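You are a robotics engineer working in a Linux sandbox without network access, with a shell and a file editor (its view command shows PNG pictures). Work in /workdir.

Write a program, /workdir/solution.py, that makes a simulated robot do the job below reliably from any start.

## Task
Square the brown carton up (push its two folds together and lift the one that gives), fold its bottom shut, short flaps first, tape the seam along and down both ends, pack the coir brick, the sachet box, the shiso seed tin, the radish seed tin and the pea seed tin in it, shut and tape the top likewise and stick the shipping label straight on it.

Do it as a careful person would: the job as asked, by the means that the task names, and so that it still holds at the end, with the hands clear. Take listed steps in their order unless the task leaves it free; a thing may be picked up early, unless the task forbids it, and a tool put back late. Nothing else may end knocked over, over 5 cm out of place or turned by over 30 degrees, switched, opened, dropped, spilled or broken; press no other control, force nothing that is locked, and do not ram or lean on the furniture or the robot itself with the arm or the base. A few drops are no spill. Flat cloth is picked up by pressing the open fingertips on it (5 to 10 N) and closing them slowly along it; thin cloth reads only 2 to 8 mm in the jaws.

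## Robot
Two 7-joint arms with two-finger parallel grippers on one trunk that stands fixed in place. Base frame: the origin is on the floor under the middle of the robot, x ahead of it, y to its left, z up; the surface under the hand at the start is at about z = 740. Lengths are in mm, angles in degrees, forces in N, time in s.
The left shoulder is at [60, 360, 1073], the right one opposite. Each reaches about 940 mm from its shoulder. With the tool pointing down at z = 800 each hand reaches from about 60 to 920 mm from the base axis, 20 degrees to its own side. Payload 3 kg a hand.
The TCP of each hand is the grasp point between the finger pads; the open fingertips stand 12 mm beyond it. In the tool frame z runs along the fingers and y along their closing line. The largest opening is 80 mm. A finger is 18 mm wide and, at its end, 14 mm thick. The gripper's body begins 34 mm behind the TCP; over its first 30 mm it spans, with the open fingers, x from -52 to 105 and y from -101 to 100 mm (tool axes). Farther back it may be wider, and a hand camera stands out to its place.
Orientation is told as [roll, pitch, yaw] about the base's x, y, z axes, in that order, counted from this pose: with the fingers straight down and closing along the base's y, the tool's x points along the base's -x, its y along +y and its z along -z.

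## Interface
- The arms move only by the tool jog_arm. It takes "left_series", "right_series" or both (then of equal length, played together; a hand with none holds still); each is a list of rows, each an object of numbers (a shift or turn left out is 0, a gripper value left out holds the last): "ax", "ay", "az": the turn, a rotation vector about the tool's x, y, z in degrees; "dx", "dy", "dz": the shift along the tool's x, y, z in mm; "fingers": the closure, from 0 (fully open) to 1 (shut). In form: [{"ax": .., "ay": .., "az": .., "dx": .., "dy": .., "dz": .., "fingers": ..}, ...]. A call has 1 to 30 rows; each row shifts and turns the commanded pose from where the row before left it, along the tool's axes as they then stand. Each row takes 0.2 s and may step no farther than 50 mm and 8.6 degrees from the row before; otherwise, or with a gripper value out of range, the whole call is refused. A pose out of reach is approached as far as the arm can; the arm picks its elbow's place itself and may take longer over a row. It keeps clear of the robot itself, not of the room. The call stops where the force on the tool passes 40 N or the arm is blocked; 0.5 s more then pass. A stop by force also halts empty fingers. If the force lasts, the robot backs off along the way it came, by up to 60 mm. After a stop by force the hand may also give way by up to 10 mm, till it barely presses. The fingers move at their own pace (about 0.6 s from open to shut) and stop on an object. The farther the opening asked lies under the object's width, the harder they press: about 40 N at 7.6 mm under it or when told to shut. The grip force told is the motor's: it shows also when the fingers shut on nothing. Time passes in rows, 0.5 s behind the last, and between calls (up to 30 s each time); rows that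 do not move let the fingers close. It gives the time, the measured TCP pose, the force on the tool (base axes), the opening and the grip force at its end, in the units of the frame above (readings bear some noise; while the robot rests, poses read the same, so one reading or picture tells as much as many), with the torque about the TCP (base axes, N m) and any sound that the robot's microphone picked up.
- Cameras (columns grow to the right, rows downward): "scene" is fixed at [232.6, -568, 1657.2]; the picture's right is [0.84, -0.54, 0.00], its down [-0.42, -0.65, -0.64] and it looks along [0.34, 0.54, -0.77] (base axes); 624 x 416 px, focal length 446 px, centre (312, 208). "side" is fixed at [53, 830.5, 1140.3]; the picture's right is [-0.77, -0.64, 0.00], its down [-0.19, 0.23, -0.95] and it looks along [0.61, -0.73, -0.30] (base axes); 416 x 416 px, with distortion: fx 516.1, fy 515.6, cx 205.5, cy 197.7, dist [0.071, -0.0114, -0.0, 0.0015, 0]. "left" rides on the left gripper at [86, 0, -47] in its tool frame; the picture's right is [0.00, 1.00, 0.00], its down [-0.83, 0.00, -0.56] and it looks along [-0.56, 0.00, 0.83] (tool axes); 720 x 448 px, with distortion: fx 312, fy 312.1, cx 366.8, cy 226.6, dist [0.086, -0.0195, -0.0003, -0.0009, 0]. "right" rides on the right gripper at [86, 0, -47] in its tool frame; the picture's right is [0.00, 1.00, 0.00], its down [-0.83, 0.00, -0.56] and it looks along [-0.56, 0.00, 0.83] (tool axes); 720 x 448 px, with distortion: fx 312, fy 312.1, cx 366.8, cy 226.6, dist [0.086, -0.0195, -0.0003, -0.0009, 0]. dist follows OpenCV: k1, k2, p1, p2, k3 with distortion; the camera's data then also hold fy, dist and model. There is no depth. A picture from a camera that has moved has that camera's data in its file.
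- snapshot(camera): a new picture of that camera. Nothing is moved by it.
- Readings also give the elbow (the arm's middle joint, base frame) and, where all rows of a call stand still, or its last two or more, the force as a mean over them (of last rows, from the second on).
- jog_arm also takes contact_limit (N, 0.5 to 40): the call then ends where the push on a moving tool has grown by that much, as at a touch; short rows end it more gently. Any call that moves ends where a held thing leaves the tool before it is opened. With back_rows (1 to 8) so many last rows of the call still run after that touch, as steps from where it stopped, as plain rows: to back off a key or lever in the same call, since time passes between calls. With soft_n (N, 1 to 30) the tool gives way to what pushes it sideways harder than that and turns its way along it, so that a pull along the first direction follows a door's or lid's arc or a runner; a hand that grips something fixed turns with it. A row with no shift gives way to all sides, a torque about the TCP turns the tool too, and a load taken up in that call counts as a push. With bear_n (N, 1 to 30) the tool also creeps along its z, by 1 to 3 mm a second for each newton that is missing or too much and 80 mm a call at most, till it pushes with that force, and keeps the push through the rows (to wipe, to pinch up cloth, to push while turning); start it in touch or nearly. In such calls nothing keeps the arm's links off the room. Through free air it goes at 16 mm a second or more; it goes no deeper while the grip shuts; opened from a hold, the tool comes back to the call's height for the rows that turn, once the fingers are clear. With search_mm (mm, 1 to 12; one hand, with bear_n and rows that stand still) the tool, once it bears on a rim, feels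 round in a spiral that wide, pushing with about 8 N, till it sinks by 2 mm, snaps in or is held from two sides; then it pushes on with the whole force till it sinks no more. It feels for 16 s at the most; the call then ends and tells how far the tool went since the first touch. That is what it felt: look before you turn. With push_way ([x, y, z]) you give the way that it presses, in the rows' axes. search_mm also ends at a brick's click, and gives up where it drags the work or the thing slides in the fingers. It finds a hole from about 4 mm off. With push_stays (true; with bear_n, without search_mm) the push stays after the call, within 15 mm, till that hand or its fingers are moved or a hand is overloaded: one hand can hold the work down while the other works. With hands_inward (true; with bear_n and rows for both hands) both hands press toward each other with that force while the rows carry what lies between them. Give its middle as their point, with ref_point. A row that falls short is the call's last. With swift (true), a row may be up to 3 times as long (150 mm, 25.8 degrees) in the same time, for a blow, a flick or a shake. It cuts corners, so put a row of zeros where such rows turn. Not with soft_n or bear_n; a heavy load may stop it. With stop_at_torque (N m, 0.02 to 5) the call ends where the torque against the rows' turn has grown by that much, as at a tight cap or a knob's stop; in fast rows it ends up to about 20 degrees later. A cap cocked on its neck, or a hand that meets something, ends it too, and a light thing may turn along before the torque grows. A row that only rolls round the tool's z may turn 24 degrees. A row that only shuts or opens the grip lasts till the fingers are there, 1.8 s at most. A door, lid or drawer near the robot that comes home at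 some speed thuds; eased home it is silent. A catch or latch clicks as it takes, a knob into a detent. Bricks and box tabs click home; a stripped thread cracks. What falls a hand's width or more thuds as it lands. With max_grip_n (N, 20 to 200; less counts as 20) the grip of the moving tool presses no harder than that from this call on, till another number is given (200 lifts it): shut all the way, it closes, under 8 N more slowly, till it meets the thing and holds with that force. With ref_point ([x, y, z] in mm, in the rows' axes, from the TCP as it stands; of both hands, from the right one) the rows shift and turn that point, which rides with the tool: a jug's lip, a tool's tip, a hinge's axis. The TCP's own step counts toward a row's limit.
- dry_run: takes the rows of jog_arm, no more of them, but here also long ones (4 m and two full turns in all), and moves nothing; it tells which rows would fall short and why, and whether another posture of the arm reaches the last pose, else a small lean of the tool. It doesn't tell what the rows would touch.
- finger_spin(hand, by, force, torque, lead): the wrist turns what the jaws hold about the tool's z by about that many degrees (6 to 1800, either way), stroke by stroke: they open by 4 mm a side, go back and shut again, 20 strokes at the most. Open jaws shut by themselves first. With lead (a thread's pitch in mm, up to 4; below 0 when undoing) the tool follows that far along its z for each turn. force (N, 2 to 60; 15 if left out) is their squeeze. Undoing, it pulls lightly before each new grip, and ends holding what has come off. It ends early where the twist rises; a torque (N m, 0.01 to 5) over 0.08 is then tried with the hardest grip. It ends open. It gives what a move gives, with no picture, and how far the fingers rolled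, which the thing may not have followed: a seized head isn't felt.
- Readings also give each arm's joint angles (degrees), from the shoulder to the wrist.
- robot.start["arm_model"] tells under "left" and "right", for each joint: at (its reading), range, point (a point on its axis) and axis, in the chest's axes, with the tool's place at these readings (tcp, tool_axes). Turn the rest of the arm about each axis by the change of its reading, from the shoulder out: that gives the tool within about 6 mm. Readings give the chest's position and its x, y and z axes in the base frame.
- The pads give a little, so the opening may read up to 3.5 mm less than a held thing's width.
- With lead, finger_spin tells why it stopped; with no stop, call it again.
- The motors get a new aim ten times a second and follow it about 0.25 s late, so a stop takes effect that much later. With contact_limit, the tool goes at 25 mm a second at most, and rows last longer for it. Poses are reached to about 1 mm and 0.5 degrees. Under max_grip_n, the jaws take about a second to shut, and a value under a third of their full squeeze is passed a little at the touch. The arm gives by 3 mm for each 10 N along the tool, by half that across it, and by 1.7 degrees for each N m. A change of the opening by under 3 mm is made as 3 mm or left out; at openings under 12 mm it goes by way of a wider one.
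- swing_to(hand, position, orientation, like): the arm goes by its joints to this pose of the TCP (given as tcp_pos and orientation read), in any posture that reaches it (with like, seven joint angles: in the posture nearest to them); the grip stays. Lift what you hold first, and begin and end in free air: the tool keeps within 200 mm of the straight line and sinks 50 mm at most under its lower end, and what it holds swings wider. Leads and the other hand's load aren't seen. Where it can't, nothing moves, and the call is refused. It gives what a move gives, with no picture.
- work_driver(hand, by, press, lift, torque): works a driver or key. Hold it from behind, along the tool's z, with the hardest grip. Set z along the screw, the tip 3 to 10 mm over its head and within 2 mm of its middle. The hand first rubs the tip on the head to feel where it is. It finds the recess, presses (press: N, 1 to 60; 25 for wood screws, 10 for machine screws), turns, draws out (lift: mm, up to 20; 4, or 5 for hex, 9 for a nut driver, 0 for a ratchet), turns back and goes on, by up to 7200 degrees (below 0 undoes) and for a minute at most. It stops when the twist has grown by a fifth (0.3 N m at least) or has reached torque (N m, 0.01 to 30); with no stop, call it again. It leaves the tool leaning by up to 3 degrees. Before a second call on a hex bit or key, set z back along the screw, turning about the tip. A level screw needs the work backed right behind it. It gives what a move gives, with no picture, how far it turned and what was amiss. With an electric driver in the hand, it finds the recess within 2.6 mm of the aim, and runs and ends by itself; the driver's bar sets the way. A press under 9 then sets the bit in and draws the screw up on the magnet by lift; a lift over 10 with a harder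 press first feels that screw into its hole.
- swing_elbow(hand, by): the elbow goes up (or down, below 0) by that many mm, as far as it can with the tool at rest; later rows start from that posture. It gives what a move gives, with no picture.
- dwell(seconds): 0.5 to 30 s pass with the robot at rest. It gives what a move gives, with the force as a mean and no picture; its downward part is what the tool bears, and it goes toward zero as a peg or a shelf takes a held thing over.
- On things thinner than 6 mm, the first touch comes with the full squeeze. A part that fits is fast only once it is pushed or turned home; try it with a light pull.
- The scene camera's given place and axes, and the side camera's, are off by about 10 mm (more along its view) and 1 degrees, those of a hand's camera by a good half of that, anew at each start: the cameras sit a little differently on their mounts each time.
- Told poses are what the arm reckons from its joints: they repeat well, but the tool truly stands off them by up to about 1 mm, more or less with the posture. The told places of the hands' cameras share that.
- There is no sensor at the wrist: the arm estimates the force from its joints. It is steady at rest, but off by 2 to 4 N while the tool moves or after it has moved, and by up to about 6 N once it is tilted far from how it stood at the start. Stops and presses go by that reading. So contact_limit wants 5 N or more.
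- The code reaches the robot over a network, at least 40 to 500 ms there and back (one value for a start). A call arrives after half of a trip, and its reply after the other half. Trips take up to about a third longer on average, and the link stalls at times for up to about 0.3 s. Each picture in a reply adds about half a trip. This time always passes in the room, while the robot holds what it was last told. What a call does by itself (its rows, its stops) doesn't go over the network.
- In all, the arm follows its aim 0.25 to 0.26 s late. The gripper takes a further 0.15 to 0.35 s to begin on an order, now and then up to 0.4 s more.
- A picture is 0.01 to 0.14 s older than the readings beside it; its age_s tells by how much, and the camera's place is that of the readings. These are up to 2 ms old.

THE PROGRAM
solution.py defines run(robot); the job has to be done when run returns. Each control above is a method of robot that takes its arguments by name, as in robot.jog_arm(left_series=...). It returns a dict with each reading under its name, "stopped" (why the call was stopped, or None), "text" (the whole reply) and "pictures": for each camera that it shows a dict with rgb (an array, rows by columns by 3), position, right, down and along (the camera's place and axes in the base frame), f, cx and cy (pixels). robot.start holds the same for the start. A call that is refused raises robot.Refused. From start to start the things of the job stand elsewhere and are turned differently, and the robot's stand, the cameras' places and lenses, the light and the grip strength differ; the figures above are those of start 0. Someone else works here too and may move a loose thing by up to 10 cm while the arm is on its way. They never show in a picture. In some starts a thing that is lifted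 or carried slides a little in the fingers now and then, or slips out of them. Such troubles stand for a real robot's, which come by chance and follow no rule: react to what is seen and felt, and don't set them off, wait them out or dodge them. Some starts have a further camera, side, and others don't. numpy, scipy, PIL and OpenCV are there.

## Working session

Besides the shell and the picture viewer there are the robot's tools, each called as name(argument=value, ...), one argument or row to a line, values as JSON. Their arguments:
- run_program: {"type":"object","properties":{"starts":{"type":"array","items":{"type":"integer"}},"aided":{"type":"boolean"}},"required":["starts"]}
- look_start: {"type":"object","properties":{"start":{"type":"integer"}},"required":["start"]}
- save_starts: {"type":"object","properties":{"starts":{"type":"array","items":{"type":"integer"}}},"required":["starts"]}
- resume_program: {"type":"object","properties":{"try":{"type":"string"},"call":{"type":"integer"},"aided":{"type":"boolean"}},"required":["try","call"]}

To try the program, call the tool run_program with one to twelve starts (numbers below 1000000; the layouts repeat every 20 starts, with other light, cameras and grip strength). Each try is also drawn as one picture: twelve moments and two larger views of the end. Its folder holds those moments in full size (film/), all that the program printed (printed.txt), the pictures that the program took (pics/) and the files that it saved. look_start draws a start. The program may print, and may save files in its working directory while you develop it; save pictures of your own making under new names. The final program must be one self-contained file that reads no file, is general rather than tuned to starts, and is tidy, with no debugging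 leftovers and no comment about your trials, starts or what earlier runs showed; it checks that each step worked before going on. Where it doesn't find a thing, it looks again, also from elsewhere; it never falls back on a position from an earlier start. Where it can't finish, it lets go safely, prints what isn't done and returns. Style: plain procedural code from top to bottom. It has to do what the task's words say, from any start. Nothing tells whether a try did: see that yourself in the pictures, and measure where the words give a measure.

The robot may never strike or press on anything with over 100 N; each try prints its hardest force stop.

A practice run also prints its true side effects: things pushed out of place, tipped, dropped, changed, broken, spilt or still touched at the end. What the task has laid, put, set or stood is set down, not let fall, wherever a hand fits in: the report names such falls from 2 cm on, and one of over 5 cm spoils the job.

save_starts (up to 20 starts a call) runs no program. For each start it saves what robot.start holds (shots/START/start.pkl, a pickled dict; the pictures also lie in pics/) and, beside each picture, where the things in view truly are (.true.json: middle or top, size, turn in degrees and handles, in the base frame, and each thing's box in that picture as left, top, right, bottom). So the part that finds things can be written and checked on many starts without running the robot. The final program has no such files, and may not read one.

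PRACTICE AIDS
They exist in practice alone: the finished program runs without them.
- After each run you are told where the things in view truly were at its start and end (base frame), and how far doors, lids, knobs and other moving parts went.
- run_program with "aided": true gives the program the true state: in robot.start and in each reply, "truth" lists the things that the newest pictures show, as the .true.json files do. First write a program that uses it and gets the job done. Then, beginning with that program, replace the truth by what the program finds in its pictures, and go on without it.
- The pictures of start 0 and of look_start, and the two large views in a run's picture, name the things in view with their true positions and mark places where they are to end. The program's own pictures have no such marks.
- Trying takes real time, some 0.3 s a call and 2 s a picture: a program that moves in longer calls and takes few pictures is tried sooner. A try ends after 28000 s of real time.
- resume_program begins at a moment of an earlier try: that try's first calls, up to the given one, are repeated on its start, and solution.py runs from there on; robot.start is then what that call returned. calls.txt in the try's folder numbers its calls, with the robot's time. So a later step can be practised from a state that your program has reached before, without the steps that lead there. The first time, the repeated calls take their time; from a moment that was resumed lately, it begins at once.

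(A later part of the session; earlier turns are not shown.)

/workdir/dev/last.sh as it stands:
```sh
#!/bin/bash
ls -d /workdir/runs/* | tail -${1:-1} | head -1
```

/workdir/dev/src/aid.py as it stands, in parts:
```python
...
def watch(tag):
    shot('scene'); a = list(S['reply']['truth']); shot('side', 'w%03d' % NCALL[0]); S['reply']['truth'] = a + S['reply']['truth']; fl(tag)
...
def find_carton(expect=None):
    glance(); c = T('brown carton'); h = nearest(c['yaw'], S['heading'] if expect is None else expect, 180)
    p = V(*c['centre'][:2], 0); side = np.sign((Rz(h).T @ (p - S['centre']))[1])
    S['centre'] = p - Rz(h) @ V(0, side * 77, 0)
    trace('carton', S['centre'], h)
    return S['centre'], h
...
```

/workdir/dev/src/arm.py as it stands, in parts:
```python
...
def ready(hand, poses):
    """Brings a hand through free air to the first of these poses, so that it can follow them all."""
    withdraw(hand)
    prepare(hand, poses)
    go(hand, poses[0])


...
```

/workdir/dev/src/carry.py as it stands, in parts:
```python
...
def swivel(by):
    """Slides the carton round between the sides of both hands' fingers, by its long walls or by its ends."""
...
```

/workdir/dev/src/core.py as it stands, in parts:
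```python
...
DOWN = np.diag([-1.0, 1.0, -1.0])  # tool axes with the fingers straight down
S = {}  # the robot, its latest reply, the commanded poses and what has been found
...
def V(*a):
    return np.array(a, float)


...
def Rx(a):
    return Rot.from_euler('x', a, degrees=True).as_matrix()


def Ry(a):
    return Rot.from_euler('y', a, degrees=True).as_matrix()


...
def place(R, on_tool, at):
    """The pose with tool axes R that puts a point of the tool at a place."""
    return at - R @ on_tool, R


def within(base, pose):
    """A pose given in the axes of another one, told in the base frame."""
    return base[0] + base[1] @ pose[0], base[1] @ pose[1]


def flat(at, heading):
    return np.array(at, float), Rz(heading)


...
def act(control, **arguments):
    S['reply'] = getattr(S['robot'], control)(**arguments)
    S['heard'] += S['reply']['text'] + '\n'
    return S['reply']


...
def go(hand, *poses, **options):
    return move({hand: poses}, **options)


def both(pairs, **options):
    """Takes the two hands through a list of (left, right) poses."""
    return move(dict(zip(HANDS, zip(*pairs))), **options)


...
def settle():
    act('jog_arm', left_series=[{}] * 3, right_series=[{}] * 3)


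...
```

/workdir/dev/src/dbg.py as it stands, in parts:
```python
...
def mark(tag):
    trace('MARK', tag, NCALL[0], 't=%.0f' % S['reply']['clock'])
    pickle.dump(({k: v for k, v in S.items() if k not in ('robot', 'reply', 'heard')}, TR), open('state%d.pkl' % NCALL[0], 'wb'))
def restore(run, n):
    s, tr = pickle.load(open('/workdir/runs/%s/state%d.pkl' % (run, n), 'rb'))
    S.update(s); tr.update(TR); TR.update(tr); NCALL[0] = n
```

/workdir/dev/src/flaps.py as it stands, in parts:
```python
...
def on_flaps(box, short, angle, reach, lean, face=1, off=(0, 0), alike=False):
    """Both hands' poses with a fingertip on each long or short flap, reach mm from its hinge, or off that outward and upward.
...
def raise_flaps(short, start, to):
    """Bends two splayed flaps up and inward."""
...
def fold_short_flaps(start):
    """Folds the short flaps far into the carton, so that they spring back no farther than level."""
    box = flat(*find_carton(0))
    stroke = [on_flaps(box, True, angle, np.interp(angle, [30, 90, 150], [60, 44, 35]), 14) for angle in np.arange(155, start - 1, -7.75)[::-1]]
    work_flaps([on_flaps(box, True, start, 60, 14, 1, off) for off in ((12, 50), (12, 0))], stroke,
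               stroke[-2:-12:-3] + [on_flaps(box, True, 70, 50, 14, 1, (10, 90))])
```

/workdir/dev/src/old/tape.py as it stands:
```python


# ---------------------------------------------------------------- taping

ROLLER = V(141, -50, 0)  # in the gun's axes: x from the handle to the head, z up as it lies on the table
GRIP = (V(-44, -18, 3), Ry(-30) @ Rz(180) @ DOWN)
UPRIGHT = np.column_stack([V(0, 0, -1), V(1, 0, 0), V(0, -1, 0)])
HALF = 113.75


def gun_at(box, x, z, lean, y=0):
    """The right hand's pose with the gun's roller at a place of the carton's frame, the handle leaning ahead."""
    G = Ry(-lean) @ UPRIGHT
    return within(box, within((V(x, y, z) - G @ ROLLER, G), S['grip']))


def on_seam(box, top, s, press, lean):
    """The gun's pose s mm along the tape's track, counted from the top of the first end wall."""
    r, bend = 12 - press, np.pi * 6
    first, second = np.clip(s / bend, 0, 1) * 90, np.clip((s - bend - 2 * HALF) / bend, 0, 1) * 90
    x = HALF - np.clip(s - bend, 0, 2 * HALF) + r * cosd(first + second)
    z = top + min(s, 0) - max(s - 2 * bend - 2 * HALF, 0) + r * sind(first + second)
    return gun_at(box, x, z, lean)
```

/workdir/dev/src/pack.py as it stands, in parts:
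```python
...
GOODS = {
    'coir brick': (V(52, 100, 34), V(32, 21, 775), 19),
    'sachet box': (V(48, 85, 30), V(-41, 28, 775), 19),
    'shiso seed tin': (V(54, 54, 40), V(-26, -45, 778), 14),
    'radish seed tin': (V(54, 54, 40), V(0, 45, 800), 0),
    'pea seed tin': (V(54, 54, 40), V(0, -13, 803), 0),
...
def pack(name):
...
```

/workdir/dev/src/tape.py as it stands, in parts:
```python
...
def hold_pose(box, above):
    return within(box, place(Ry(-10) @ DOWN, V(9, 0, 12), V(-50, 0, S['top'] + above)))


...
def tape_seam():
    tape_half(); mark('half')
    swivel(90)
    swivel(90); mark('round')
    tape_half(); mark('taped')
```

```bash
cd /workdir/dev/src; cat tape.py pack.py aid.py dbg.py end.py t9.py ../mk2.sh
```

```text
# ---------------------------------------------------------------- taping

# The gun's axes: x from the handle to the head, z up as it lies on the table.
ROLLER = V(141, -50, 0)
TAIL = (V(-130, -18, 0), Rz(180) @ DOWN)
GRIP = (V(-44, -18, 3), Ry(-30) @ Rz(180) @ DOWN)
ON_ITS_HEAD = np.column_stack([V(0, 0, -1), V(1, 0, 0), V(0, -1, 0)])
TAPING = -50  # the carton's heading while it is taped


def gun_at(box, x, z, lean):
    """The right hand's pose with the gun's roller over the carton's middle line and the handle leaning outward."""
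    G = Ry(lean) @ ON_ITS_HEAD
    return within(box, within((V(x, 0, z) - G @ ROLLER, G), S['grip']))


def drag_gun(gun, to):
    """Slides the gun over the table by the end of its handle."""
    first, last = within(gun, TAIL), within(to, TAIL)
    ready('right', [shifted(first, V(0, 0, 250)), first, last, shifted(last, V(0, 0, 100))])
    go('right', shifted(first, V(0, 0, 50)), opening=44)
    go('right', first, mm=10)
    set_opening(['right'], 0)
    go('right', last, mm=8, deg=3)
    set_opening(['right'], 44)
    go('right', shifted(last, V(0, 0, 50)), shifted(last, V(0, 0, 250)))
    S['gun'] = to


def clear_of_feeder(gun):
    """The nearest place for the gun at which the hand that takes it keeps off the labels and their feeder."""
    for step in range(13):
        turn = np.clip(-np.degrees(np.arctan2(gun[1][1, 0], gun[1][0, 0])), -2 * step, 2 * step)
        moved = gun[0] + step * V(-3, 4, 0), Rz(turn) @ gun[1]
        x, y, _ = within(moved, (V(-44, -120, 0), np.eye(3)))[0] - S['label']
        if y > 68 or x < -62 or (y > 50 and x < -38):
            break
    return moved if step else None


def press_on(hand, poses, push):
    """Steps through the poses till the hand pushes that much harder. Gives the number of the pose reached."""
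    for i, pose in enumerate(poses):
        go(hand, pose, pose, pose, pose, mm=5)
        if i == 1:
            free = force(hand)
        if i > 1 and (free - force(hand)) @ unit(push) > np.linalg.norm(push):
            return i
    raise Trouble('the %s hand touched nothing' % hand)


def hold_pose(box, above):
    return within(box, place(Ry(-10) @ DOWN, V(9, 0, 12), V(-50, 0, S['top'] + above)))


def roll_tape(box):
    """Rolls tape on to the end wall, from below up to its edge, and on along the seam past its middle."""
    top, wall = S['top'], HALF_LENGTH + 12
    gaps = np.arange(9, -10, -1.5)
    gap = gaps[press_on('right', [gun_at(box, wall + gap, top - 30, 48) for gap in gaps], box[1] @ V(-2.5, 0, 0))]
    gb('wall %.1f' % gap, box)
    go('right', gun_at(box, wall + gap - 3, top - 30, 48), mm=2); settle(); gb('pressed', box)
    go('right', gun_at(box, wall + gap - 3, top - 56, 48), mm=5); gb('low', box)
    go('right', gun_at(box, wall + gap - 3, top - 2, 48), mm=5); gb('high', box)
    go('right', gun_at(box, wall + gap + 10, top + 5, 48), gun_at(box, wall, top + 28, 34), gun_at(box, 105, top + 28, 20), mm=10, deg=4)
    gaps = np.arange(9, -10, -1.5)
    gap = gaps[press_on('right', [gun_at(box, 105, top + 12 + gap, 20) for gap in gaps], V(0, 0, -2.5))]
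    gb('top %.1f' % gap, box)
    go('right', gun_at(box, 105, top + 12 + gap - 3, 20), mm=2); settle(); gb('pressed', box)
    go('right', gun_at(box, 110, top + 12 + gap - 3, 20), gun_at(box, -10, top + 12 + gap - 3, 20), mm=6); gb('end', box)
    go('right', gun_at(box, -5, top + 40, 20), gun_at(box, 100, top + 60, 30), mm=15, deg=4); gb('off', box)


def tape_half():
    """Holds the flaps shut with the left hand and tapes the half of the seam that lies to the right, and its end wall."""
    box, top = flat(*find_carton(TAPING)), S['top']
    gun = find_gun()
    if clear_of_feeder(gun):
        drag_gun(gun, clear_of_feeder(gun))
        gun = find_gun()
    S['grip'] = GRIP
    pick = within(gun, GRIP)
    way = [shifted(pick, V(0, 0, 100)), (V(box[0][0] + 50, gun[0][1] - 60, 1030), Rz(-90) @ GRIP[1]), gun_at(box, 170, top + 10, 48)]
    stroke = [gun_at(box, 130, top - 56, 48), gun_at(box, 130, top, 48), gun_at(box, 105, top + 12, 20), gun_at(box, -10, top + 12, 20)]
    ready('left', [hold_pose(box, 120), hold_pose(box, -8)])
    go('left', hold_pose(box, 60), opening=64, mm=15)
    go('left', hold_pose(box, -7.5), mm=5); settle(); watch('held')
    S['load']['right'] = [GRIP[1].T @ (at - GRIP[0]) for at in (V(36, 10, 0), V(115, -35, 0))]
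    ready('right', [shifted(pick, V(0, 0, 250)), pick] + way + stroke); qs()
    go('right', shifted(pick, V(0, 0, 45)), opening=44)
    go('right', pick, mm=6)
    set_opening(['right'], 0); settle(); shot('right'); gb('gripped', box); trace('grip', S['reply']['right_grasp_force'])
    go('right', shifted(pick, V(0, 0, 20)), mm=8)
    go('right', *way, mm=30, deg=6); shot('right'); gb('near', box); qs()
    go('right', gun_at(box, 140, top - 30, 48), mm=10)
    roll_tape(box)
    go('right', *way[::-1], shifted(pick, V(0, 0, 15)), mm=30, deg=6); shot('right'); gb('back', box)
    go('right', pick, mm=3, contact_limit=12)
    set_opening(['right'], 44)
    S['load']['right'] = []
    go('right', shifted(pick, V(0, 0, 45)), shifted(pick, V(0, 0, 250)))
    go('left', hold_pose(box, 30), mm=8); watch('released')
    go('left', hold_pose(box, 120)); shot('left', 'tape%03d' % NCALL[0]); trace(T('red tape gun'))


def tape_seam():
    tape_half(); mark('half')
    swivel(90)
    swivel(90); mark('round')
    tape_half(); mark('taped')


# ---------------------------------------------------------------- packing

# Each good's width, length and height, its middle's place in the carton, and how far it leans as it is set down.
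# They keep out of the way of the short flaps. The first three lean so that the gripper passes over the end wall.
GOODS = {
    'coir brick': (V(52, 100, 34), V(32, 21, 775), 19),
    'sachet box': (V(48, 85, 30), V(-41, 28, 775), 19),
    'shiso seed tin': (V(54, 54, 40), V(-26, -45, 778), 14),
    'radish seed tin': (V(54, 54, 40), V(0, 45, 800), 0),
    'pea seed tin': (V(54, 54, 40), V(0, -13, 803), 0),
}


def pack(name):
    size, slot, lean = GOODS[name]
    withdraw(*HANDS)
    box = flat(*find_carton(0))
    at, heading = find_good(name)
    facing = -90 if slot[1] > 0 or not lean else 90
    grip = place(Ry(19 if lean else 10) @ DOWN, V(0, 0, 12), V(0, 0, size[2] / 2 - (12 if lean else 17)))
    drop = within(box, within((slot, Ry(-np.sign(slot[0]) * lean) @ Rz(facing)), grip))
    pick = within(flat(V(*at[:2], 746 + size[2] / 2), facing if 'tin' in name else nearest(heading + 90, facing, 180)), grip)
    way = [shifted(pick, V(0, 0, 150)), shifted(drop, V(0, 0, 150))]
    ready('left', [shifted(pick, V(0, 0, 170)), pick] + way + [drop])
    go('left', shifted(pick, V(0, 0, 110)), opening=size[0] + 18); shot('left', 'good%03d' % NCALL[0])
    go('left', shifted(pick, V(0, 0, 25))); go('left', pick, mm=8)
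    set_opening(['left'], 0); settle(); trace(name, 'width', width('left'), S['reply']['left_grasp_force'])
    go('left', *way, mm=25); shot('left', 'held%03d' % NCALL[0]); trace(seen(name), force('left'))
    go('left', shifted(drop, V(0, 0, 40)), mm=20)
    touched = go('left', drop, mm=4, contact_limit=7); a = pose_of('left')[0]; settle()
    trace('touch', touched, a, pose_of('left')[0], drop[0]); watch('lowered')
    set_opening(['left'], size[0] + 6); settle()
    go('left', shifted(drop, V(0, 0, 30) + box[1] @ V(-np.sign(slot[0]) * 30 * sind(lean), 0, 0)), mm=8)
    go('left', way[1]); shot('left', 'in%03d' % NCALL[0]); t = seen(name)
    trace('packed', t and (box[1].T @ (V(*t['centre']) - box[0]), t['tilt'])); watch('out')


# ---------------------------------------------------------------- truth stand-ins
def watch(tag):
    shot('scene'); a = list(S['reply']['truth']); shot('side', 'w%03d' % NCALL[0]); S['reply']['truth'] = a + S['reply']['truth']; fl(tag)
def glance():
    shot('scene')
    for c in ('left', 'right', 'side'): shot(c)
def find_sheet():
    glance(); c = T('brown carton')
    return flat(V(*c['centre'][:2], TABLE), nearest(c['yaw'] + 90, 0, 180))
def find_tube():
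    glance(); c = T('brown carton'); h = nearest(c['yaw'] + 90, 0, 180)
    return V(*c['centre'][:2], 0) - Rz(h) @ V(0, 77, 0), h
def find_carton(expect=None):
    glance(); c = T('brown carton'); h = nearest(c['yaw'], S['heading'] if expect is None else expect, 180)
    p = V(*c['centre'][:2], 0); side = np.sign((Rz(h).T @ (p - S['centre']))[1])
    S['centre'] = p - Rz(h) @ V(0, side * 77, 0)
    trace('carton', S['centre'], h)
    return S['centre'], h
def survey():
    glance()
    S['label'] = V(*(T('shipping label') or dict(centre=(622, -400, 815)))['centre']); S['shelf'] = S['label'][0] + 45
    gy = T('red tape gun')['centre'][1] if T('red tape gun') else -251
    S['spot'] = V(np.clip(560, S['label'][0] - 70, S['label'][0] + 15), gy + 250, 0); S['centre'] = S['spot']
    S['heading'] = 0; S['top'] = BOTTOM_UP
    trace('spot', S['spot'])
def find_gun():
    ready('right', [shifted(within(S['gun'], GRIP), V(0, 0, 250))])
    shot('right', 'gun%03d' % NCALL[0]); g = seen('red tape gun'); trace('gun', g and (g['centre'], g['yaw']))
    if g: S['gun'] = flat(V(*g['centre'][:2], 769), g['yaw'])
    return S['gun']
def seen(name):
    return next((t for t in S['reply'].get('truth') or [] if t['name'] == name), None)
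def find_good(name):
    t = T(name); return V(*t['centre']), t['yaw']


# ---------------------------------------------------------------- dev only
import pickle, builtins
np.set_printoptions(precision=1, suppress=True, linewidth=220)
_log = open('log.txt', 'w')
TR = {}
def ARM_MODEL(robot):
    return robot.start.get('arm_model') or pickle.load(open('/workdir/shots/0/start.pkl', 'rb'))['arm_model']
def trace(*a):
    builtins.print(*a, file=_log); _log.flush()
_act = act
NCALL = [0]
def act(control, **arguments):
    r = _act(control, **arguments); NCALL[0] += 1
    for t in r.get('truth') or []: TR[t['name']] = t
    ex = [l[:200] for l in r['text'].split('\n') if l and not l.startswith(('left_', 'right_', 'clock', 'chest', 'left joints', 'right joints', 'heard: rip'))]
    if ex and control != 'snapshot': trace('   #%d t=%.0f' % (NCALL[0], r['clock']), ex)
    return r
def T(name): return TR.get(name) or TR.get('brown carton ' + name)
def shot(cam, name=None):
    try: r = S['robot'].snapshot(camera=cam); NCALL[0] += 1
    except S['robot'].Refused: return
    for t in r.get('truth') or []: TR[t['name']] = t
    S['reply']['truth'] = r.get('truth') or []
    p = r['pictures'][cam]; p['truth'] = r.get('truth')
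    if name:
        cv2.imwrite(name + '.png', p['rgb'][:, :, ::-1]); pickle.dump(p, open(name + '.pkl', 'wb'))
    return p
def fl(tag=''):
    seen = {x['name'] for x in S['reply'].get('truth', [])}
    c = T('brown carton') or dict(centre=None, yaw=None, tilt=None)
    flaps = ' '.join('%s%s=%.0f' % (n.split()[2][:2], n.split()[3][0].upper(), t['now']) for n, t in sorted(TR.items()) if n.endswith('flap') and abs(t['now']) > 1.5 and n in seen)
    walls = [t['now'] for n, t in TR.items() if n.endswith('wall') and n in seen]
    trace('%s #%d t=%.0f c=%s yaw %s tilt %s %s %s | FL%s FR%s' % (tag, NCALL[0], S['reply']['clock'], c['centre'], c['yaw'], c['tilt'], walls[:1], flaps, force('left'), force('right')))
def qs(tag=''):
    trace(tag, 'qL', joints('left').round(), 'qR', joints('right').round())
def parts():
    for t in S['reply'].get('truth', []):
        if 'carton' in t['name']: trace('   ', t['name'][13:], {k: v for k, v in t.items() if k in ('centre', 'top', 'yaw', 'tilt', 'now', 'pivot', 'axis', 'size')})
def names(): trace([t['name'] for t in S['reply'].get('truth', []) if 'carton' not in t['name']])
def gb(tag, box):
    p, R = pose_of('right'); G = R @ S['grip'][1].T
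    roller = box[1].T @ (p + G @ (ROLLER - S['grip'][0]) - box[0])
    g = T('red tape gun'); seen = any(x['name'] == 'red tape gun' for x in S['reply'].get('truth') or [])
    off = S['grip'][0] + G.T @ (np.array(g['centre']) - p) if seen else None
    c = T('brown carton'); heard = [l[7:] for l in S['heard'].split('\n') if 'heard' in l]; S['heard'] = ''
    trace(tag, '#%d roller' % NCALL[0], roller, 'F', box[1].T @ force('right'), 'Ty %.2f' % (box[1].T @ S['reply']['right_torque'])[1], 'w', width('right'), 'gun', off, 'FL', box[1].T @ force('left'), [int(x) for x in c['centre'][:2]], int(c['yaw']), heard or '')
def cam_pose(cam_pos, target, x):
    along = unit(np.array(target, float) - cam_pos)
    down = -np.array(x, float); down = unit(down - along * down.dot(along))
    C = np.column_stack([np.cross(down, along), down, along])
    Ct = np.column_stack([[0, 1, 0], unit([-0.827, 0, -0.562]), unit([-0.562, 0, 0.827])])
    R = C @ Ct.T
    return (np.array(cam_pos, float) - R @ V(86, 0, -47), R)
LIMITS = ['q1', 'q2', 'q3', 'q4', 'q5', 'q6', 'q7', 'ms', 'co', 'tb', 'sh', 'jp']
def mark(tag):
    trace('MARK', tag, NCALL[0], 't=%.0f' % S['reply']['clock'])
    pickle.dump(({k: v for k, v in S.items() if k not in ('robot', 'reply', 'heard')}, TR), open('state%d.pkl' % NCALL[0], 'wb'))
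def restore(run, n):
    s, tr = pickle.load(open('/workdir/runs/%s/state%d.pkl' % (run, n), 'rb'))
    S.update(s); tr.update(TR); TR.update(tr); NCALL[0] = n


def run(robot):
    begin(robot)
    for t in robot.start.get('truth') or []: TR[t['name']] = t
    try: trial()
    except Exception as e:
        import traceback; trace(''.join(traceback.format_exc().splitlines(True)[-9:]))
        trace('TROUBLE', e); qs(); fl()
        for h in HANDS: trace(h, pose_of(h)[0], S['reply'][h + '_orientation'])
        for c in ('left', 'right', 'scene', 'side'): shot(c, 'stop_' + c)
def trial():
    restore('076_start16', 436)
    for name in GOODS: pack(name)
    mark('packed')
    raise_flaps(True, -73, 50)
    fold_short_flaps(20); mark('short')
    raise_flaps(False, -77, 88); mark('long')
#!/bin/bash
cd /workdir/dev/src; f=""; for a in core dbg arm "$@" end; do f="$f $a.py"; done; cat $f > /workdir/solution.py; python3 -m py_compile /workdir/solution.py && echo ok
```

```bash
cd /workdir/dev/src; python3 - <<'E'
s=open('pack.py').read()
s=s.replace("V(32, 21, 775)","V(28, 21, 775)").replace("V(-41, 28, 775)","V(-40, 28, 775)").replace("V(0, 45, 800)","V(-6, 45, 800)")
open('pack.py','w').write(s)
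E
cat > t9.py <<'E'
def trial():
    restore('076_start16', 436)
    for name in GOODS: pack(name)
    mark('packed')
    raise_flaps(True, -73, 8); mark('raised')
    fold_short_flaps(-15); mark('short')
    raise_flaps(False, -77, 88); mark('long')
E
../mk2.sh square carry flaps tape pack aid t9; ls /workdir/runs | tail -3
```

```text
ok
075_start16
076_start16
077_start16
```

resume_program(
  try="076_start16",
  call=436,
  aided=true,
)

```text
start 16: the program ran to its end; ended at 1049 s after 200 calls; force stops 0; side effects: none; picture: runs/078_start16/film.png
truly, at the start (base frame, mm): brown carton middle [560.0, 105.0, 742.0], turned -90.0 degrees; coir brick middle [514.0, 429.0, 763.0], turned 44.0 degrees; brown carton inside top [515.0, 105.0, 818.0], turned -90.0 degrees; sachet box middle [606.0, 323.0, 761.0], turned 37.0 degrees; shiso seed tin middle [691.0, 368.0, 766.0], turned 33.0 degrees; radish seed tin middle [631.0, 438.0, 766.0], turned 43.0 degrees; pea seed tin middle [571.0, 507.0, 766.0], turned 53.0 degrees; shipping label middle [622.0, -400.0, 815.0], turned -90.0 degrees; brown carton back bottom flap middle [471.0, -45.0, 751.0], turned to 0.0 degrees (shut 90.0, open 0.0); brown carton right bottom flap middle [475.0, -80.0, 744.0], turned to -0.0 degrees (shut 90.0, open 0.0); brown carton back wall middle [560.0, -45.0, 751.0], turned to 178.0 degrees (shut 90.0, open 0.0); brown carton right wall middle [560.0, -80.0, 744.0], turned to 2.0 degrees (shut 90.0, open 0.0); picking board middle [595.0, 406.0, 743.0], turned 41.0 degrees; brown carton back top flap middle [649.0, -45.0, 751.0], turned to 0.0 degrees (shut 90.0, open 0.0); brown carton right top flap middle [645.0, -80.0, 744.0], turned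 to -0.0 degrees (shut 90.0, open 0.0); brown carton front bottom flap middle [471.0, 105.0, 742.0], turned to 0.0 degrees (shut 90.0, open 0.0)
truly, at the end (base frame, mm): brown carton middle [551.0, 95.0, 792.0], turned -1.0 degrees; sachet box middle [503.0, 44.0, 762.0], turned -2.0 degrees; shiso seed tin middle [521.0, -26.0, 766.0], turned 31.0 degrees; radish seed tin middle [545.0, 62.0, 798.0], turned 43.0 degrees; pea seed tin middle [551.0, 5.0, 803.0], turned 53.0 degrees; shipping label middle [622.0, -400.0, 815.0], turned -90.0 degrees; brown carton back top flap middle [550.0, -43.0, 878.0], turned to 24.3 degrees (shut 90.0, open 0.0); brown carton front top flap middle [551.0, 76.0, 876.0], turned to 30.0 degrees (shut 90.0, open 0.0); brown carton left top flap middle [477.0, 20.0, 842.0], turned to 86.0 degrees (shut 90.0, open 0.0); brown carton right top flap middle [624.0, 16.0, 839.0], turned to 90.8 degrees (shut 90.0, open 0.0); brown carton back wall middle [550.0, -58.0, 792.0], turned to 90.9 degrees (shut 90.0, open 0.0); brown carton left wall middle [439.0, 21.0, 792.0], turned to 89.1 degrees (shut 90.0, open 0.0); brown carton right wall middle [662.0, 16.0, 792.0], turned to 89.1 degrees (shut 90.0, open 0.0); brown carton left bottom flap middle [477.0, 20.0, 745.0], turned to 89.7 degrees (shut 90.0, open 0.0); red tape gun middle [591.0, -235.0, 769.0], turned 2.0 degrees; carton leaflet middle [885.0, -190.0, 873.0], turned -90.0 degrees
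truly, parts that move: brown carton back bottom flap turns from 90 (shut) to 0 (open) degrees: 0 at the start, 0 to 90 on the way, 90 at the end; brown carton right bottom flap turns from 90 (shut) to 0 (open) degrees: -0 at the start, -0 to 89.8 on the way, 89.7 at the end; brown carton back wall turns from 90 (shut) to 0 (open) degrees: 178 at the start, 90.9 to 178 on the way, 90.9 at the end; brown carton right wall turns from 90 (shut) to 0 (open) degrees: 2 at the start, 2 to 89.1 on the way, 89.1 at the end; brown carton back top flap turns from 90 (shut) to 0 (open) degrees: 0 at the start, -79.4 to 80.7 on the way, 24.3 at the end; brown carton right top flap turns from 90 (shut) to 0 (open) degrees: -0 at the start, -72.8 to 153.6 on the way, 90.8 at the end; brown carton front bottom flap turns from 90 (shut) to 0 (open) degrees: 0 at the start, 0 to 90.1 on the way, 90 at the end; brown carton left top flap turns from 90 (shut) to 0 (open) degrees: -73.1 at the start, -73.1 to 143.8 on the way, 86 at the end
```

```bash
cd /workdir/runs/078_start16; grep -v swung log.txt | cut -c1-260 | tail -50; ls
```

```text
{'name': 'shiso seed tin', 'centre': [526.0, -33.0, 927.0], 'size': [54.0, 54.0, 40.0], 'yaw': 33.0, 'tilt': 14, 'foot_top_z': [899.0, 956.0]} [ 0.3  1.2 -0.7]
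touch False [531.2 -28.5 796.2] [531.2 -28.5 796.3] [532.7 -29.1 796.8]
lowered #513 t=842 c=[554.0, 89.0, 792.0] yaw 0.0 tilt 90 [89.0] baB=90 baT=-79 frB=90 leB=90 riB=90 | FL[ 1.2  0.2 -0.2] FR[ 0.4 -0.8  0.2]
packed (array([-29., -44., 766.]), 7)
out #520 t=850 c=[554.0, 89.0, 792.0] yaw 0.0 tilt 90 [89.0] baB=90 baT=-79 frT=-74 leT=-73 riT=-73 | FL[-1.  -0.3 -1.5] FR[ 0.2 -0.6  1.2]
carton [554.  12.   0.] 0.0
ready left direct -185/q7
   best 28/sh
   plan 16 1 28
radish seed tin width 52.4 20.1
{'name': 'radish seed tin', 'centre': [549.0, 56.0, 949.0], 'size': [54.0, 54.0, 40.0], 'yaw': 43.0, 'tilt': 0, 'foot_top_z': [929.0, 969.0]} [0.4 0.9 0. ]
   #542 t=889 ["stopped in row 10 (left hand): the force on the tool changed by as much as was asked; the commanded pose now lies on the row's line, as far along as the tool got"]
touch True [549.9  54.  814.1] [550.   54.1 814.2] [548.   54.9 814.8]
lowered #545 t=891 c=[554.0, 89.0, 792.0] yaw 0.0 tilt 90 [89.0] baB=90 frB=90 frT=-74 leB=90 riB=90 | FL[-0.1  0.4  2.5] FR[0.7 1.3 0.9]
packed (array([ -4.,  44., 798.]), 3)
out #552 t=898 c=[554.0, 89.0, 792.0] yaw 0.0 tilt 90 [89.0] baT=-79 frB=90 frT=-74 leB=90 leT=-73 riT=-73 | FL[-1.1  0.3  0.7] FR[0.9 1.2 0.5]
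carton [554.  12.   0.] 0.0
ready left direct 39/q4
pea seed tin width 52.7 19.8
{'name': 'pea seed tin', 'centre': [554.0, -1.0, 951.0], 'size': [54.0, 54.0, 40.0], 'yaw': 53.0, 'tilt': 0, 'foot_top_z': [931.0, 971.0]} [0.  1.1 0.9]
   #569 t=929 ["stopped in row 10 (left hand): the force on the tool changed by as much as was asked; the commanded pose now lies on the row's line, as far along as the tool got"]
touch True [555.5  -1.9 821.2] [554.4  -3.  821.3] [554.   -3.1 817.8]
lowered #572 t=930 c=[554.0, 89.0, 792.0] yaw 0.0 tilt 90 [89.0] baB=90 baT=-79 frB=90 leB=90 riB=90 | FL[ 1.  -0.6  1.4] FR[ 1.3 -0.5 -0.2]
packed (array([  1., -13., 803.]), 7)
out #579 t=938 c=[554.0, 89.0, 792.0] yaw 0.0 tilt 90 [89.0] baB=90 baT=-79 frT=-74 leT=-73 riT=-73 | FL[ 0.1 -0.6  0.1] FR[0.9 0.  0. ]
MARK packed 579 t=938
carton [554.  12.   0.] 0.0
ready left direct 23/sh
ready right direct 11/ms
   best 15/q4
   plan 12 1 36
pushed #592 t=964 c=[554.0, 90.0, 792.0] yaw -1.0 tilt 90 [89.0] baT=-79 frT=-74 leB=90 leT=7 riB=90 riT=9 | FL[ 2.3 -0.4  0.2] FR[-0.7  0.9  1.1]
left #596 t=971 c=[554.0, 90.0, 792.0] yaw -1.0 tilt 90 [89.0] baT=-79 frT=-74 leT=-13 riB=90 riT=-11 | FL[0.4 0.8 0.2] FR[ 0.4 -0.4 -0.8]
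MARK raised 596 t=971
carton [552.7  13.    0. ] -1.0
ready left direct -92/q7
   best 27/sh
   plan 16 1 17
ready right direct 11/ms
   best 16/q4
   plan 12 1 36
pushed #615 t=1005 c=[551.0, 90.0, 792.0] yaw -1.0 tilt 90 [89.0] baB=90 baT=-79 frB=90 leT=144 riB=90 riT=153 | FL[-5.9 -0.1  2.3] FR[8.4 0.9 5.9]
left #619 t=1013 c=[551.0, 90.0, 792.0] yaw -1.0 tilt 90 [89.0] baB=90 baT=-79 frB=90 frT=-74 leT=85 riB=90 riT=91 | FL[ 0.8  0.6 -1.4] FR[-0.8  0.7 -0.3]
MARK short 619 t=1013
carton [549.7  13.    0. ] -1.0
ready left direct 25/sh
ready right direct 21/q3
pushed #632 t=1039 c=[551.0, 95.0, 792.0] yaw -1.0 tilt 90 [89.1] baB=90 baT=80 frT=83 leB=90 leT=89 riT=91 | FL[-0.5 -1.9  6.4] FR[ 1.4  4.5 11. ]
left #636 t=1048 c=[551.0, 95.0, 792.0] yaw -1.0 tilt 90 [89.1] baB=90 baT=24 frT=30 leB=90 leT=86 riT=91 | FL[ 0.5  0.1 -0.5] FR[ 0.7 -0.1  1. ]
MARK long 636 t=1048
calls.txt
film
film.png
good444.pkl
good444.png
good471.pkl
good471.png
good501.pkl
good501.png
good533.pkl
good533.png
good560.pkl
good560.png
held450.pkl
held450.png
held477.pkl
held477.png
held507.pkl
held507.png
held539.pkl
held539.png
held566.pkl
held566.png
in460.pkl
in460.png
in487.pkl
in487.png
in517.pkl
in517.png
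in549.pkl
in549.png
in576.pkl
in576.png
log.txt
pics
printed.txt
solution.py
state579.pkl
state596.pkl
state619.pkl
state636.pkl
w455.pkl
w455.png
w462.pkl
w462.png
w482.pkl
w482.png
w489.pkl
w489.png
w512.pkl
w512.png
w519.pkl
w519.png
w544.pkl
w544.png
w551.pkl
w551.png
w571.pkl
w571.png
w578.pkl
w578.png
w591.pkl
w591.png
w595.pkl
w595.png
w614.pkl
w614.png
w618.pkl
w618.png
w631.pkl
w631.png
w635.pkl
w635.png
```

View /workdir/runs/078_start16/film.png

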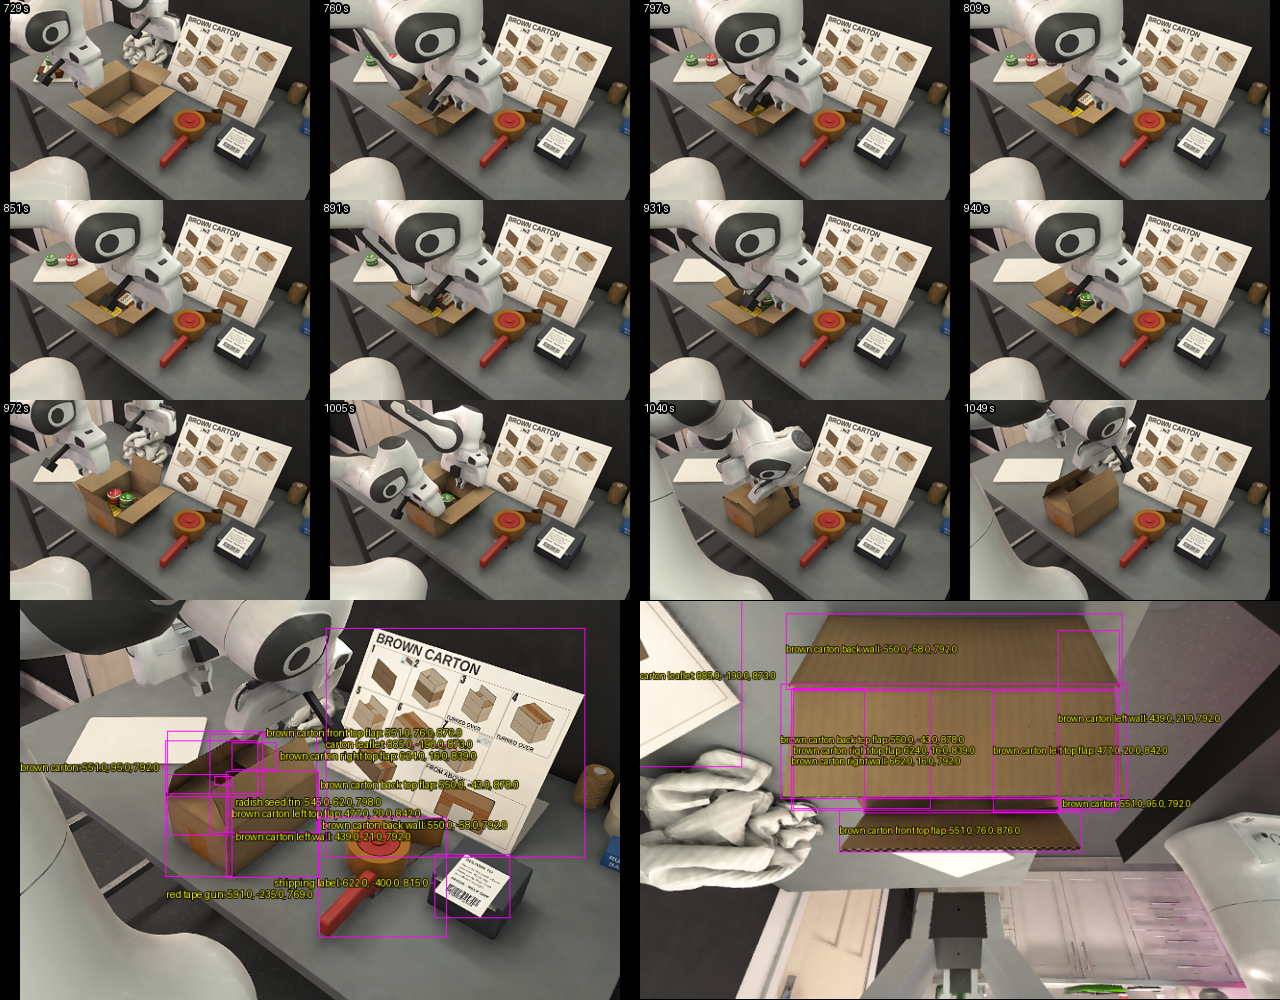

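```bash
cd /workdir/dev/src; cat > t9.py <<'E'
def trial():
    restore('078_start16', 636)
    box = flat(*find_carton(0)); watch('now')
    act('dwell', seconds=20); watch('later')
    for dwell in (3, 3, 20, 20):
        both([on_flaps(box, False, 20, 60, 20, 1, (14, 0))], mm=15)
        both([on_flaps(box, False, angle, np.interp(angle, [30, 90], [60, 42]), np.interp(angle, [-50, 60], [0, 30])) for angle in np.arange(20, 91, 7)], mm=8); watch('pushed')
        act('dwell', seconds=dwell); watch('dwelt')
        both([on_flaps(box, False, a, 55, 25) for a in (66, 40, 20)], mm=15); watch('left')
        act('dwell', seconds=20); watch('later')
E
../mk2.sh square carry flaps tape pack aid t9
```

```text
ok
```

resume_program(
  try="078_start16",
  call=636,
  aided=true,
)

```text
start 16: the program ran to its end; ended at 1257 s after 61 calls; force stops 0; side effects: none; picture: runs/079_start16/film.png
truly, at the start (base frame, mm): brown carton middle [560.0, 105.0, 742.0], turned -90.0 degrees; coir brick middle [514.0, 429.0, 763.0], turned 44.0 degrees; brown carton inside top [515.0, 105.0, 818.0], turned -90.0 degrees; sachet box middle [606.0, 323.0, 761.0], turned 37.0 degrees; shiso seed tin middle [691.0, 368.0, 766.0], turned 33.0 degrees; radish seed tin middle [631.0, 438.0, 766.0], turned 43.0 degrees; pea seed tin middle [571.0, 507.0, 766.0], turned 53.0 degrees; shipping label middle [622.0, -400.0, 815.0], turned -90.0 degrees; brown carton back bottom flap middle [471.0, -45.0, 751.0], turned to 0.0 degrees (shut 90.0, open 0.0); brown carton right bottom flap middle [475.0, -80.0, 744.0], turned to -0.0 degrees (shut 90.0, open 0.0); brown carton back wall middle [560.0, -45.0, 751.0], turned to 178.0 degrees (shut 90.0, open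 0.0); brown carton right wall middle [560.0, -80.0, 744.0], turned to 2.0 degrees (shut 90.0, open 0.0); picking board middle [595.0, 406.0, 743.0], turned 41.0 degrees; brown carton back top flap middle [649.0, -45.0, 751.0], turned to 0.0 degrees (shut 90.0, open 0.0); brown carton right top flap middle [645.0, -80.0, 744.0], turned to -0.0 degrees (shut 90.0, open 0.0); brown carton front bottom flap middle [471.0, 105.0, 742.0], turned to 0.0 degrees (shut 90.0, open 0.0)
truly, at the end (base frame, mm): brown carton middle [551.0, 95.0, 792.0], turned -1.0 degrees; radish seed tin middle [544.0, 60.0, 798.0], turned 43.0 degrees; shipping label middle [622.0, -400.0, 815.0], turned -90.0 degrees; brown carton back top flap middle [551.0, -39.0, 875.0], turned to 31.9 degrees (shut 90.0, open 0.0); brown carton front top flap middle [551.0, 74.0, 875.0], turned to 32.6 degrees (shut 90.0, open 0.0); brown carton back wall middle [550.0, -59.0, 792.0], turned to 91.0 degrees (shut 90.0, open 0.0); brown carton left top flap middle [477.0, 20.0, 842.0], turned to 86.3 degrees (shut 90.0, open 0.0); brown carton right top flap middle [624.0, 16.0, 839.0], turned to 90.6 degrees (shut 90.0, open 0.0); brown carton back bottom flap middle [551.0, -21.0, 742.0], turned to 90.0 degrees (shut 90.0, open 0.0); brown carton left wall middle [439.0, 20.0, 792.0], turned to 89.0 degrees (shut 90.0, open 0.0); brown carton right wall middle [662.0, 16.0, 792.0], turned to 89.0 degrees (shut 90.0, open 0.0); red tape gun middle [591.0, -235.0, 769.0], turned 2.0 degrees; picking board middle [595.0, 406.0, 743.0], turned 41.0 degrees; carton leaflet middle [885.0, -190.0, 873.0], turned -90.0 degrees; label feeder middle [655.0, -400.0, 777.0], turned -90.0 degrees; white t-shirt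 middle [926.0, 230.0, 782.0], its own corners (two of the hem, then the upper outer ends) [[803.0, 228.0, 744.0], [941.0, 250.0, 741.0], [834.0, 105.0, 742.0], [853.0, 292.0, 741.0]], the middle of its top edge [1055.0, 201.0, 744.0], 13% lying open
truly, parts that move: brown carton back bottom flap turns from 90 (shut) to 0 (open) degrees: 0 at the start, 0 to 90 on the way, 90 at the end; brown carton right bottom flap turns from 90 (shut) to 0 (open) degrees: -0 at the start, -0 to 89.8 on the way, 89.7 at the end; brown carton back wall turns from 90 (shut) to 0 (open) degrees: 178 at the start, 90.9 to 178 on the way, 91 at the end; brown carton right wall turns from 90 (shut) to 0 (open) degrees: 2 at the start, 2 to 89.1 on the way, 89 at the end; brown carton back top flap turns from 90 (shut) to 0 (open) degrees: 0 at the start, -79.4 to 86.1 on the way, 31.9 at the end; brown carton right top flap turns from 90 (shut) to 0 (open) degrees: -0 at the start, -72.8 to 153.6 on the way, 90.6 at the end; brown carton front bottom flap turns from 90 (shut) to 0 (open) degrees: 0 at the start, 0 to 90.1 on the way, 90 at the end; brown carton left top flap turns from 90 (shut) to 0 (open) degrees: -73.1 at the start, -73.1 to 143.8 on the way, 86.3 at the end
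```

```bash
cd $(/workdir/dev/last.sh); grep -v swung log.txt | cut -c1-260 | tail -50
```

```text
carton [549.7  18.    0. ] -1.0
now #642 t=1049 c=[551.0, 95.0, 792.0] yaw -1.0 tilt 90 [90.9] baT=24 frT=30 leT=86 riT=91 | FL[0.8 0.  0.2] FR[ 0.9 -0.3  1.4]
later #645 t=1073 c=[551.0, 95.0, 792.0] yaw -1.0 tilt 90 [90.9] baT=24 frT=30 leT=86 riT=91 | FL[ 0.8 -0.1  0.2] FR[0.9 0.  1.4]
pushed #649 t=1081 c=[551.0, 95.0, 792.0] yaw -1.0 tilt 90 [90.9] baT=86 frT=84 leT=89 riT=91 | FL[ 0.2 -1.8  6.7] FR[1.3 5.  8.3]
dwelt #652 t=1086 c=[551.0, 95.0, 792.0] yaw -1.0 tilt 90 [90.9] baT=86 frT=84 leT=89 riT=91 | FL[-0.2 -1.8  6.3] FR[1.3 5.1 8.2]
left #655 t=1089 c=[551.0, 95.0, 792.0] yaw -1.0 tilt 90 [90.9] baT=31 frT=33 leT=86 riT=91 | FL[ 0.2 -1.   0.2] FR[0.1 0.8 1.9]
later #658 t=1111 c=[551.0, 95.0, 792.0] yaw -1.0 tilt 90 [90.9] baT=31 frT=33 leT=86 riT=91 | FL[ 0.4 -1.1  0.3] FR[0.2 0.4 1.8]
pushed #662 t=1118 c=[551.0, 95.0, 792.0] yaw -1.0 tilt 90 [90.9] baT=86 frT=83 leT=89 riT=91 | FL[ 1.7 -2.6  7.4] FR[-1.2  2.3  8.5]
dwelt #665 t=1122 c=[551.0, 95.0, 792.0] yaw -1.0 tilt 90 [90.9] baT=86 frT=83 leT=89 riT=91 | FL[ 1.5 -2.5  7.2] FR[-0.6  2.8  8.4]
left #668 t=1126 c=[551.0, 95.0, 792.0] yaw -1.0 tilt 90 [90.9] baT=32 frT=33 leT=86 riT=91 | FL[0.6 0.  0.4] FR[0.8 0.3 1. ]
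later #671 t=1148 c=[551.0, 95.0, 792.0] yaw -1.0 tilt 90 [90.9] baT=32 frT=33 leT=86 riT=91 | FL[0.5 0.3 0.4] FR[0.9 0.2 0.8]
pushed #675 t=1155 c=[551.0, 95.0, 792.0] yaw -1.0 tilt 90 [90.9] baT=85 frT=83 leT=89 riT=91 | FL[ 0.  -2.5  6.4] FR[-0.1  3.2  7.2]
dwelt #678 t=1177 c=[551.0, 95.0, 792.0] yaw -1.0 tilt 90 [90.9] baT=85 frT=83 leT=89 riT=91 | FL[ 1.2 -2.8  5.5] FR[0.5 2.9 6.8]
left #681 t=1180 c=[551.0, 95.0, 792.0] yaw -1.0 tilt 90 [90.9] baT=32 frT=33 leT=86 riT=91 | FL[-0.1 -0.5  0.1] FR[0.6 1.9 1.7]
later #684 t=1202 c=[551.0, 95.0, 792.0] yaw -1.0 tilt 90 [90.9] baT=32 frT=33 leT=86 riT=91 | FL[-0.1 -0.6  0. ] FR[0.7 1.6 1.3]
pushed #688 t=1209 c=[551.0, 95.0, 792.0] yaw -1.0 tilt 90 [90.9] baT=85 frT=82 leT=89 riT=91 | FL[-0.7 -3.   6.8] FR[-0.5  2.4  7.9]
dwelt #691 t=1230 c=[551.0, 95.0, 792.0] yaw -1.0 tilt 90 [90.9] baT=85 frT=82 leT=89 riT=91 | FL[-1.9 -2.9  6.6] FR[-0.5  2.6  7.7]
left #694 t=1234 c=[551.0, 95.0, 792.0] yaw -1.0 tilt 90 [91.0] baT=32 frT=33 leT=86 riT=91 | FL[-0.4 -0.5 -0.2] FR[0.7 0.7 0.5]
later #697 t=1256 c=[551.0, 95.0, 792.0] yaw -1.0 tilt 90 [91.0] baT=32 frT=33 leT=86 riT=91 | FL[-0.6 -0.6 -0.4] FR[0.8 0.1 0.6]
```

```bash
cd /workdir/dev/src; python3 - <<'E'
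s=open('tape.py').read()
s=s.replace('''def hold_pose(box, above):
    return within(box, place(Ry(-10) @ DOWN, V(9, 0, 12), V(-50, 0, S['top'] + above)))
''','''def hold_pose(box, above, across=0, roll=0):
    return within(box, place(Rx(-roll) @ Ry(-10) @ DOWN, V(9, 0, 12), V(-50, across, S['top'] + above)))


def hold_shut(box):
    """Catches one long flap with one finger of the left hand, then the other with the other, and presses both down."""
    catch = [hold_pose(box, *at) for at in ((130, 20, 28), (62, 20, 28), (60, -18, 28), (38, -14, 8), (25, 0, 0))]
    ready('left', catch + [hold_pose(box, -8), hold_pose(box, 120)])
    go('left', *catch[1:], opening=80, mm=8, deg=4); watch('caught')
    go('left', hold_pose(box, -7.5), opening=64, mm=4); settle(); watch('held')
''')
s=s.replace('''    ready('left', [hold_pose(box, 120), hold_pose(box, -8)])
    go('left', hold_pose(box, 60), opening=64, mm=15)
    go('left', hold_pose(box, -7.5), mm=5); settle(); watch('held')
''','''    hold_shut(box)
''')
open('tape.py','w').write(s)
E
cat > t9.py <<'E'
def trial():
    restore('078_start16', 636)
    swivel(-50); mark('round')
    tape_seam()
E
../mk2.sh square carry flaps tape pack aid t9
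```

```text
ok
```

resume_program(
  try="078_start16",
  call=636,
  aided=true,
)

```text
start 16: the program ran to its end; ended at 1185 s after 82 calls; force stops 1, the hardest at 42 N; side effects: kit carton front top is still touched; kit gun is still touched; picture: runs/080_start16/film.png
truly, at the start (base frame, mm): brown carton middle [560.0, 105.0, 742.0], turned -90.0 degrees; coir brick middle [514.0, 429.0, 763.0], turned 44.0 degrees; brown carton inside top [515.0, 105.0, 818.0], turned -90.0 degrees; sachet box middle [606.0, 323.0, 761.0], turned 37.0 degrees; shiso seed tin middle [691.0, 368.0, 766.0], turned 33.0 degrees; radish seed tin middle [631.0, 438.0, 766.0], turned 43.0 degrees; pea seed tin middle [571.0, 507.0, 766.0], turned 53.0 degrees; shipping label middle [622.0, -400.0, 815.0], turned -90.0 degrees; brown carton back bottom flap middle [471.0, -45.0, 751.0], turned to 0.0 degrees (shut 90.0, open 0.0); brown carton right bottom flap middle [475.0, -80.0, 744.0], turned to -0.0 degrees (shut 90.0, open 0.0); brown carton back wall middle [560.0, -45.0, 751.0], turned to 178.0 degrees (shut 90.0, open 0.0); brown carton right wall middle [560.0, -80.0, 744.0], turned to 2.0 degrees (shut 90.0, open 0.0); picking board middle [595.0, 406.0, 743.0], turned 41.0 degrees; brown carton back top flap middle [649.0, -45.0, 751.0], turned to 0.0 degrees (shut 90.0, open 0.0); brown carton right top flap middle [645.0, -80.0, 744.0], turned to -0.0 degrees (shut 90.0, open 0.0); brown carton front bottom flap middle [471.0, 105.0, 742.0], turned to 0.0 degrees (shut 90.0, open 0.0)
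truly, at the end (base frame, mm): brown carton middle [557.0, 63.0, 792.0], turned -25.0 degrees; shipping label middle [622.0, -400.0, 815.0], turned -90.0 degrees; brown carton front top flap middle [545.0, 37.0, 869.0], turned to 47.8 degrees (shut 90.0, open 0.0); red tape gun middle [637.0, -91.0, 979.0], turned 92.0 degrees; brown carton left top flap middle [460.0, 24.0, 840.0], turned to 88.2 degrees (shut 90.0, open 0.0); brown carton back top flap middle [509.0, -53.0, 869.0], turned to 47.5 degrees (shut 90.0, open 0.0); brown carton right top flap middle [597.0, -41.0, 822.0], turned to 116.1 degrees (shut 90.0, open 0.0); brown carton left wall middle [425.0, 39.0, 792.0], turned to 88.3 degrees (shut 90.0, open 0.0); brown carton back wall middle [497.0, -79.0, 792.0], turned to 91.7 degrees (shut 90.0, open 0.0); carton leaflet middle [885.0, -190.0, 873.0], turned -90.0 degrees; picking board middle [595.0, 406.0, 743.0], turned 41.0 degrees; label feeder middle [655.0, -400.0, 777.0], turned -90.0 degrees
truly, parts that move: brown carton back bottom flap turns from 90 (shut) to 0 (open) degrees: 0 at the start, 0 to 90 on the way, 90 at the end; brown carton right bottom flap turns from 90 (shut) to 0 (open) degrees: -0 at the start, -0 to 89.7 on the way, 89.7 at the end; brown carton back wall turns from 90 (shut) to 0 (open) degrees: 178 at the start, 90.9 to 178 on the way, 91.7 at the end; brown carton right wall turns from 90 (shut) to 0 (open) degrees: 2 at the start, 2 to 89.1 on the way, 88.3 at the end; brown carton back top flap turns from 90 (shut) to 0 (open) degrees: 0 at the start, 0 to 56.3 on the way, 47.5 at the end; brown carton right top flap turns from 90 (shut) to 0 (open) degrees: -0 at the start, -0 to 116.1 on the way, 116.1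 at the end; brown carton front bottom flap turns from 90 (shut) to 0 (open) degrees: 0 at the start, 0 to 90 on the way, 90 at the end; brown carton front top flap turns from 90 (shut) to 0 (open) degrees: 30 at the start, 30 to 56.7 on the way, 47.8 at the end
```

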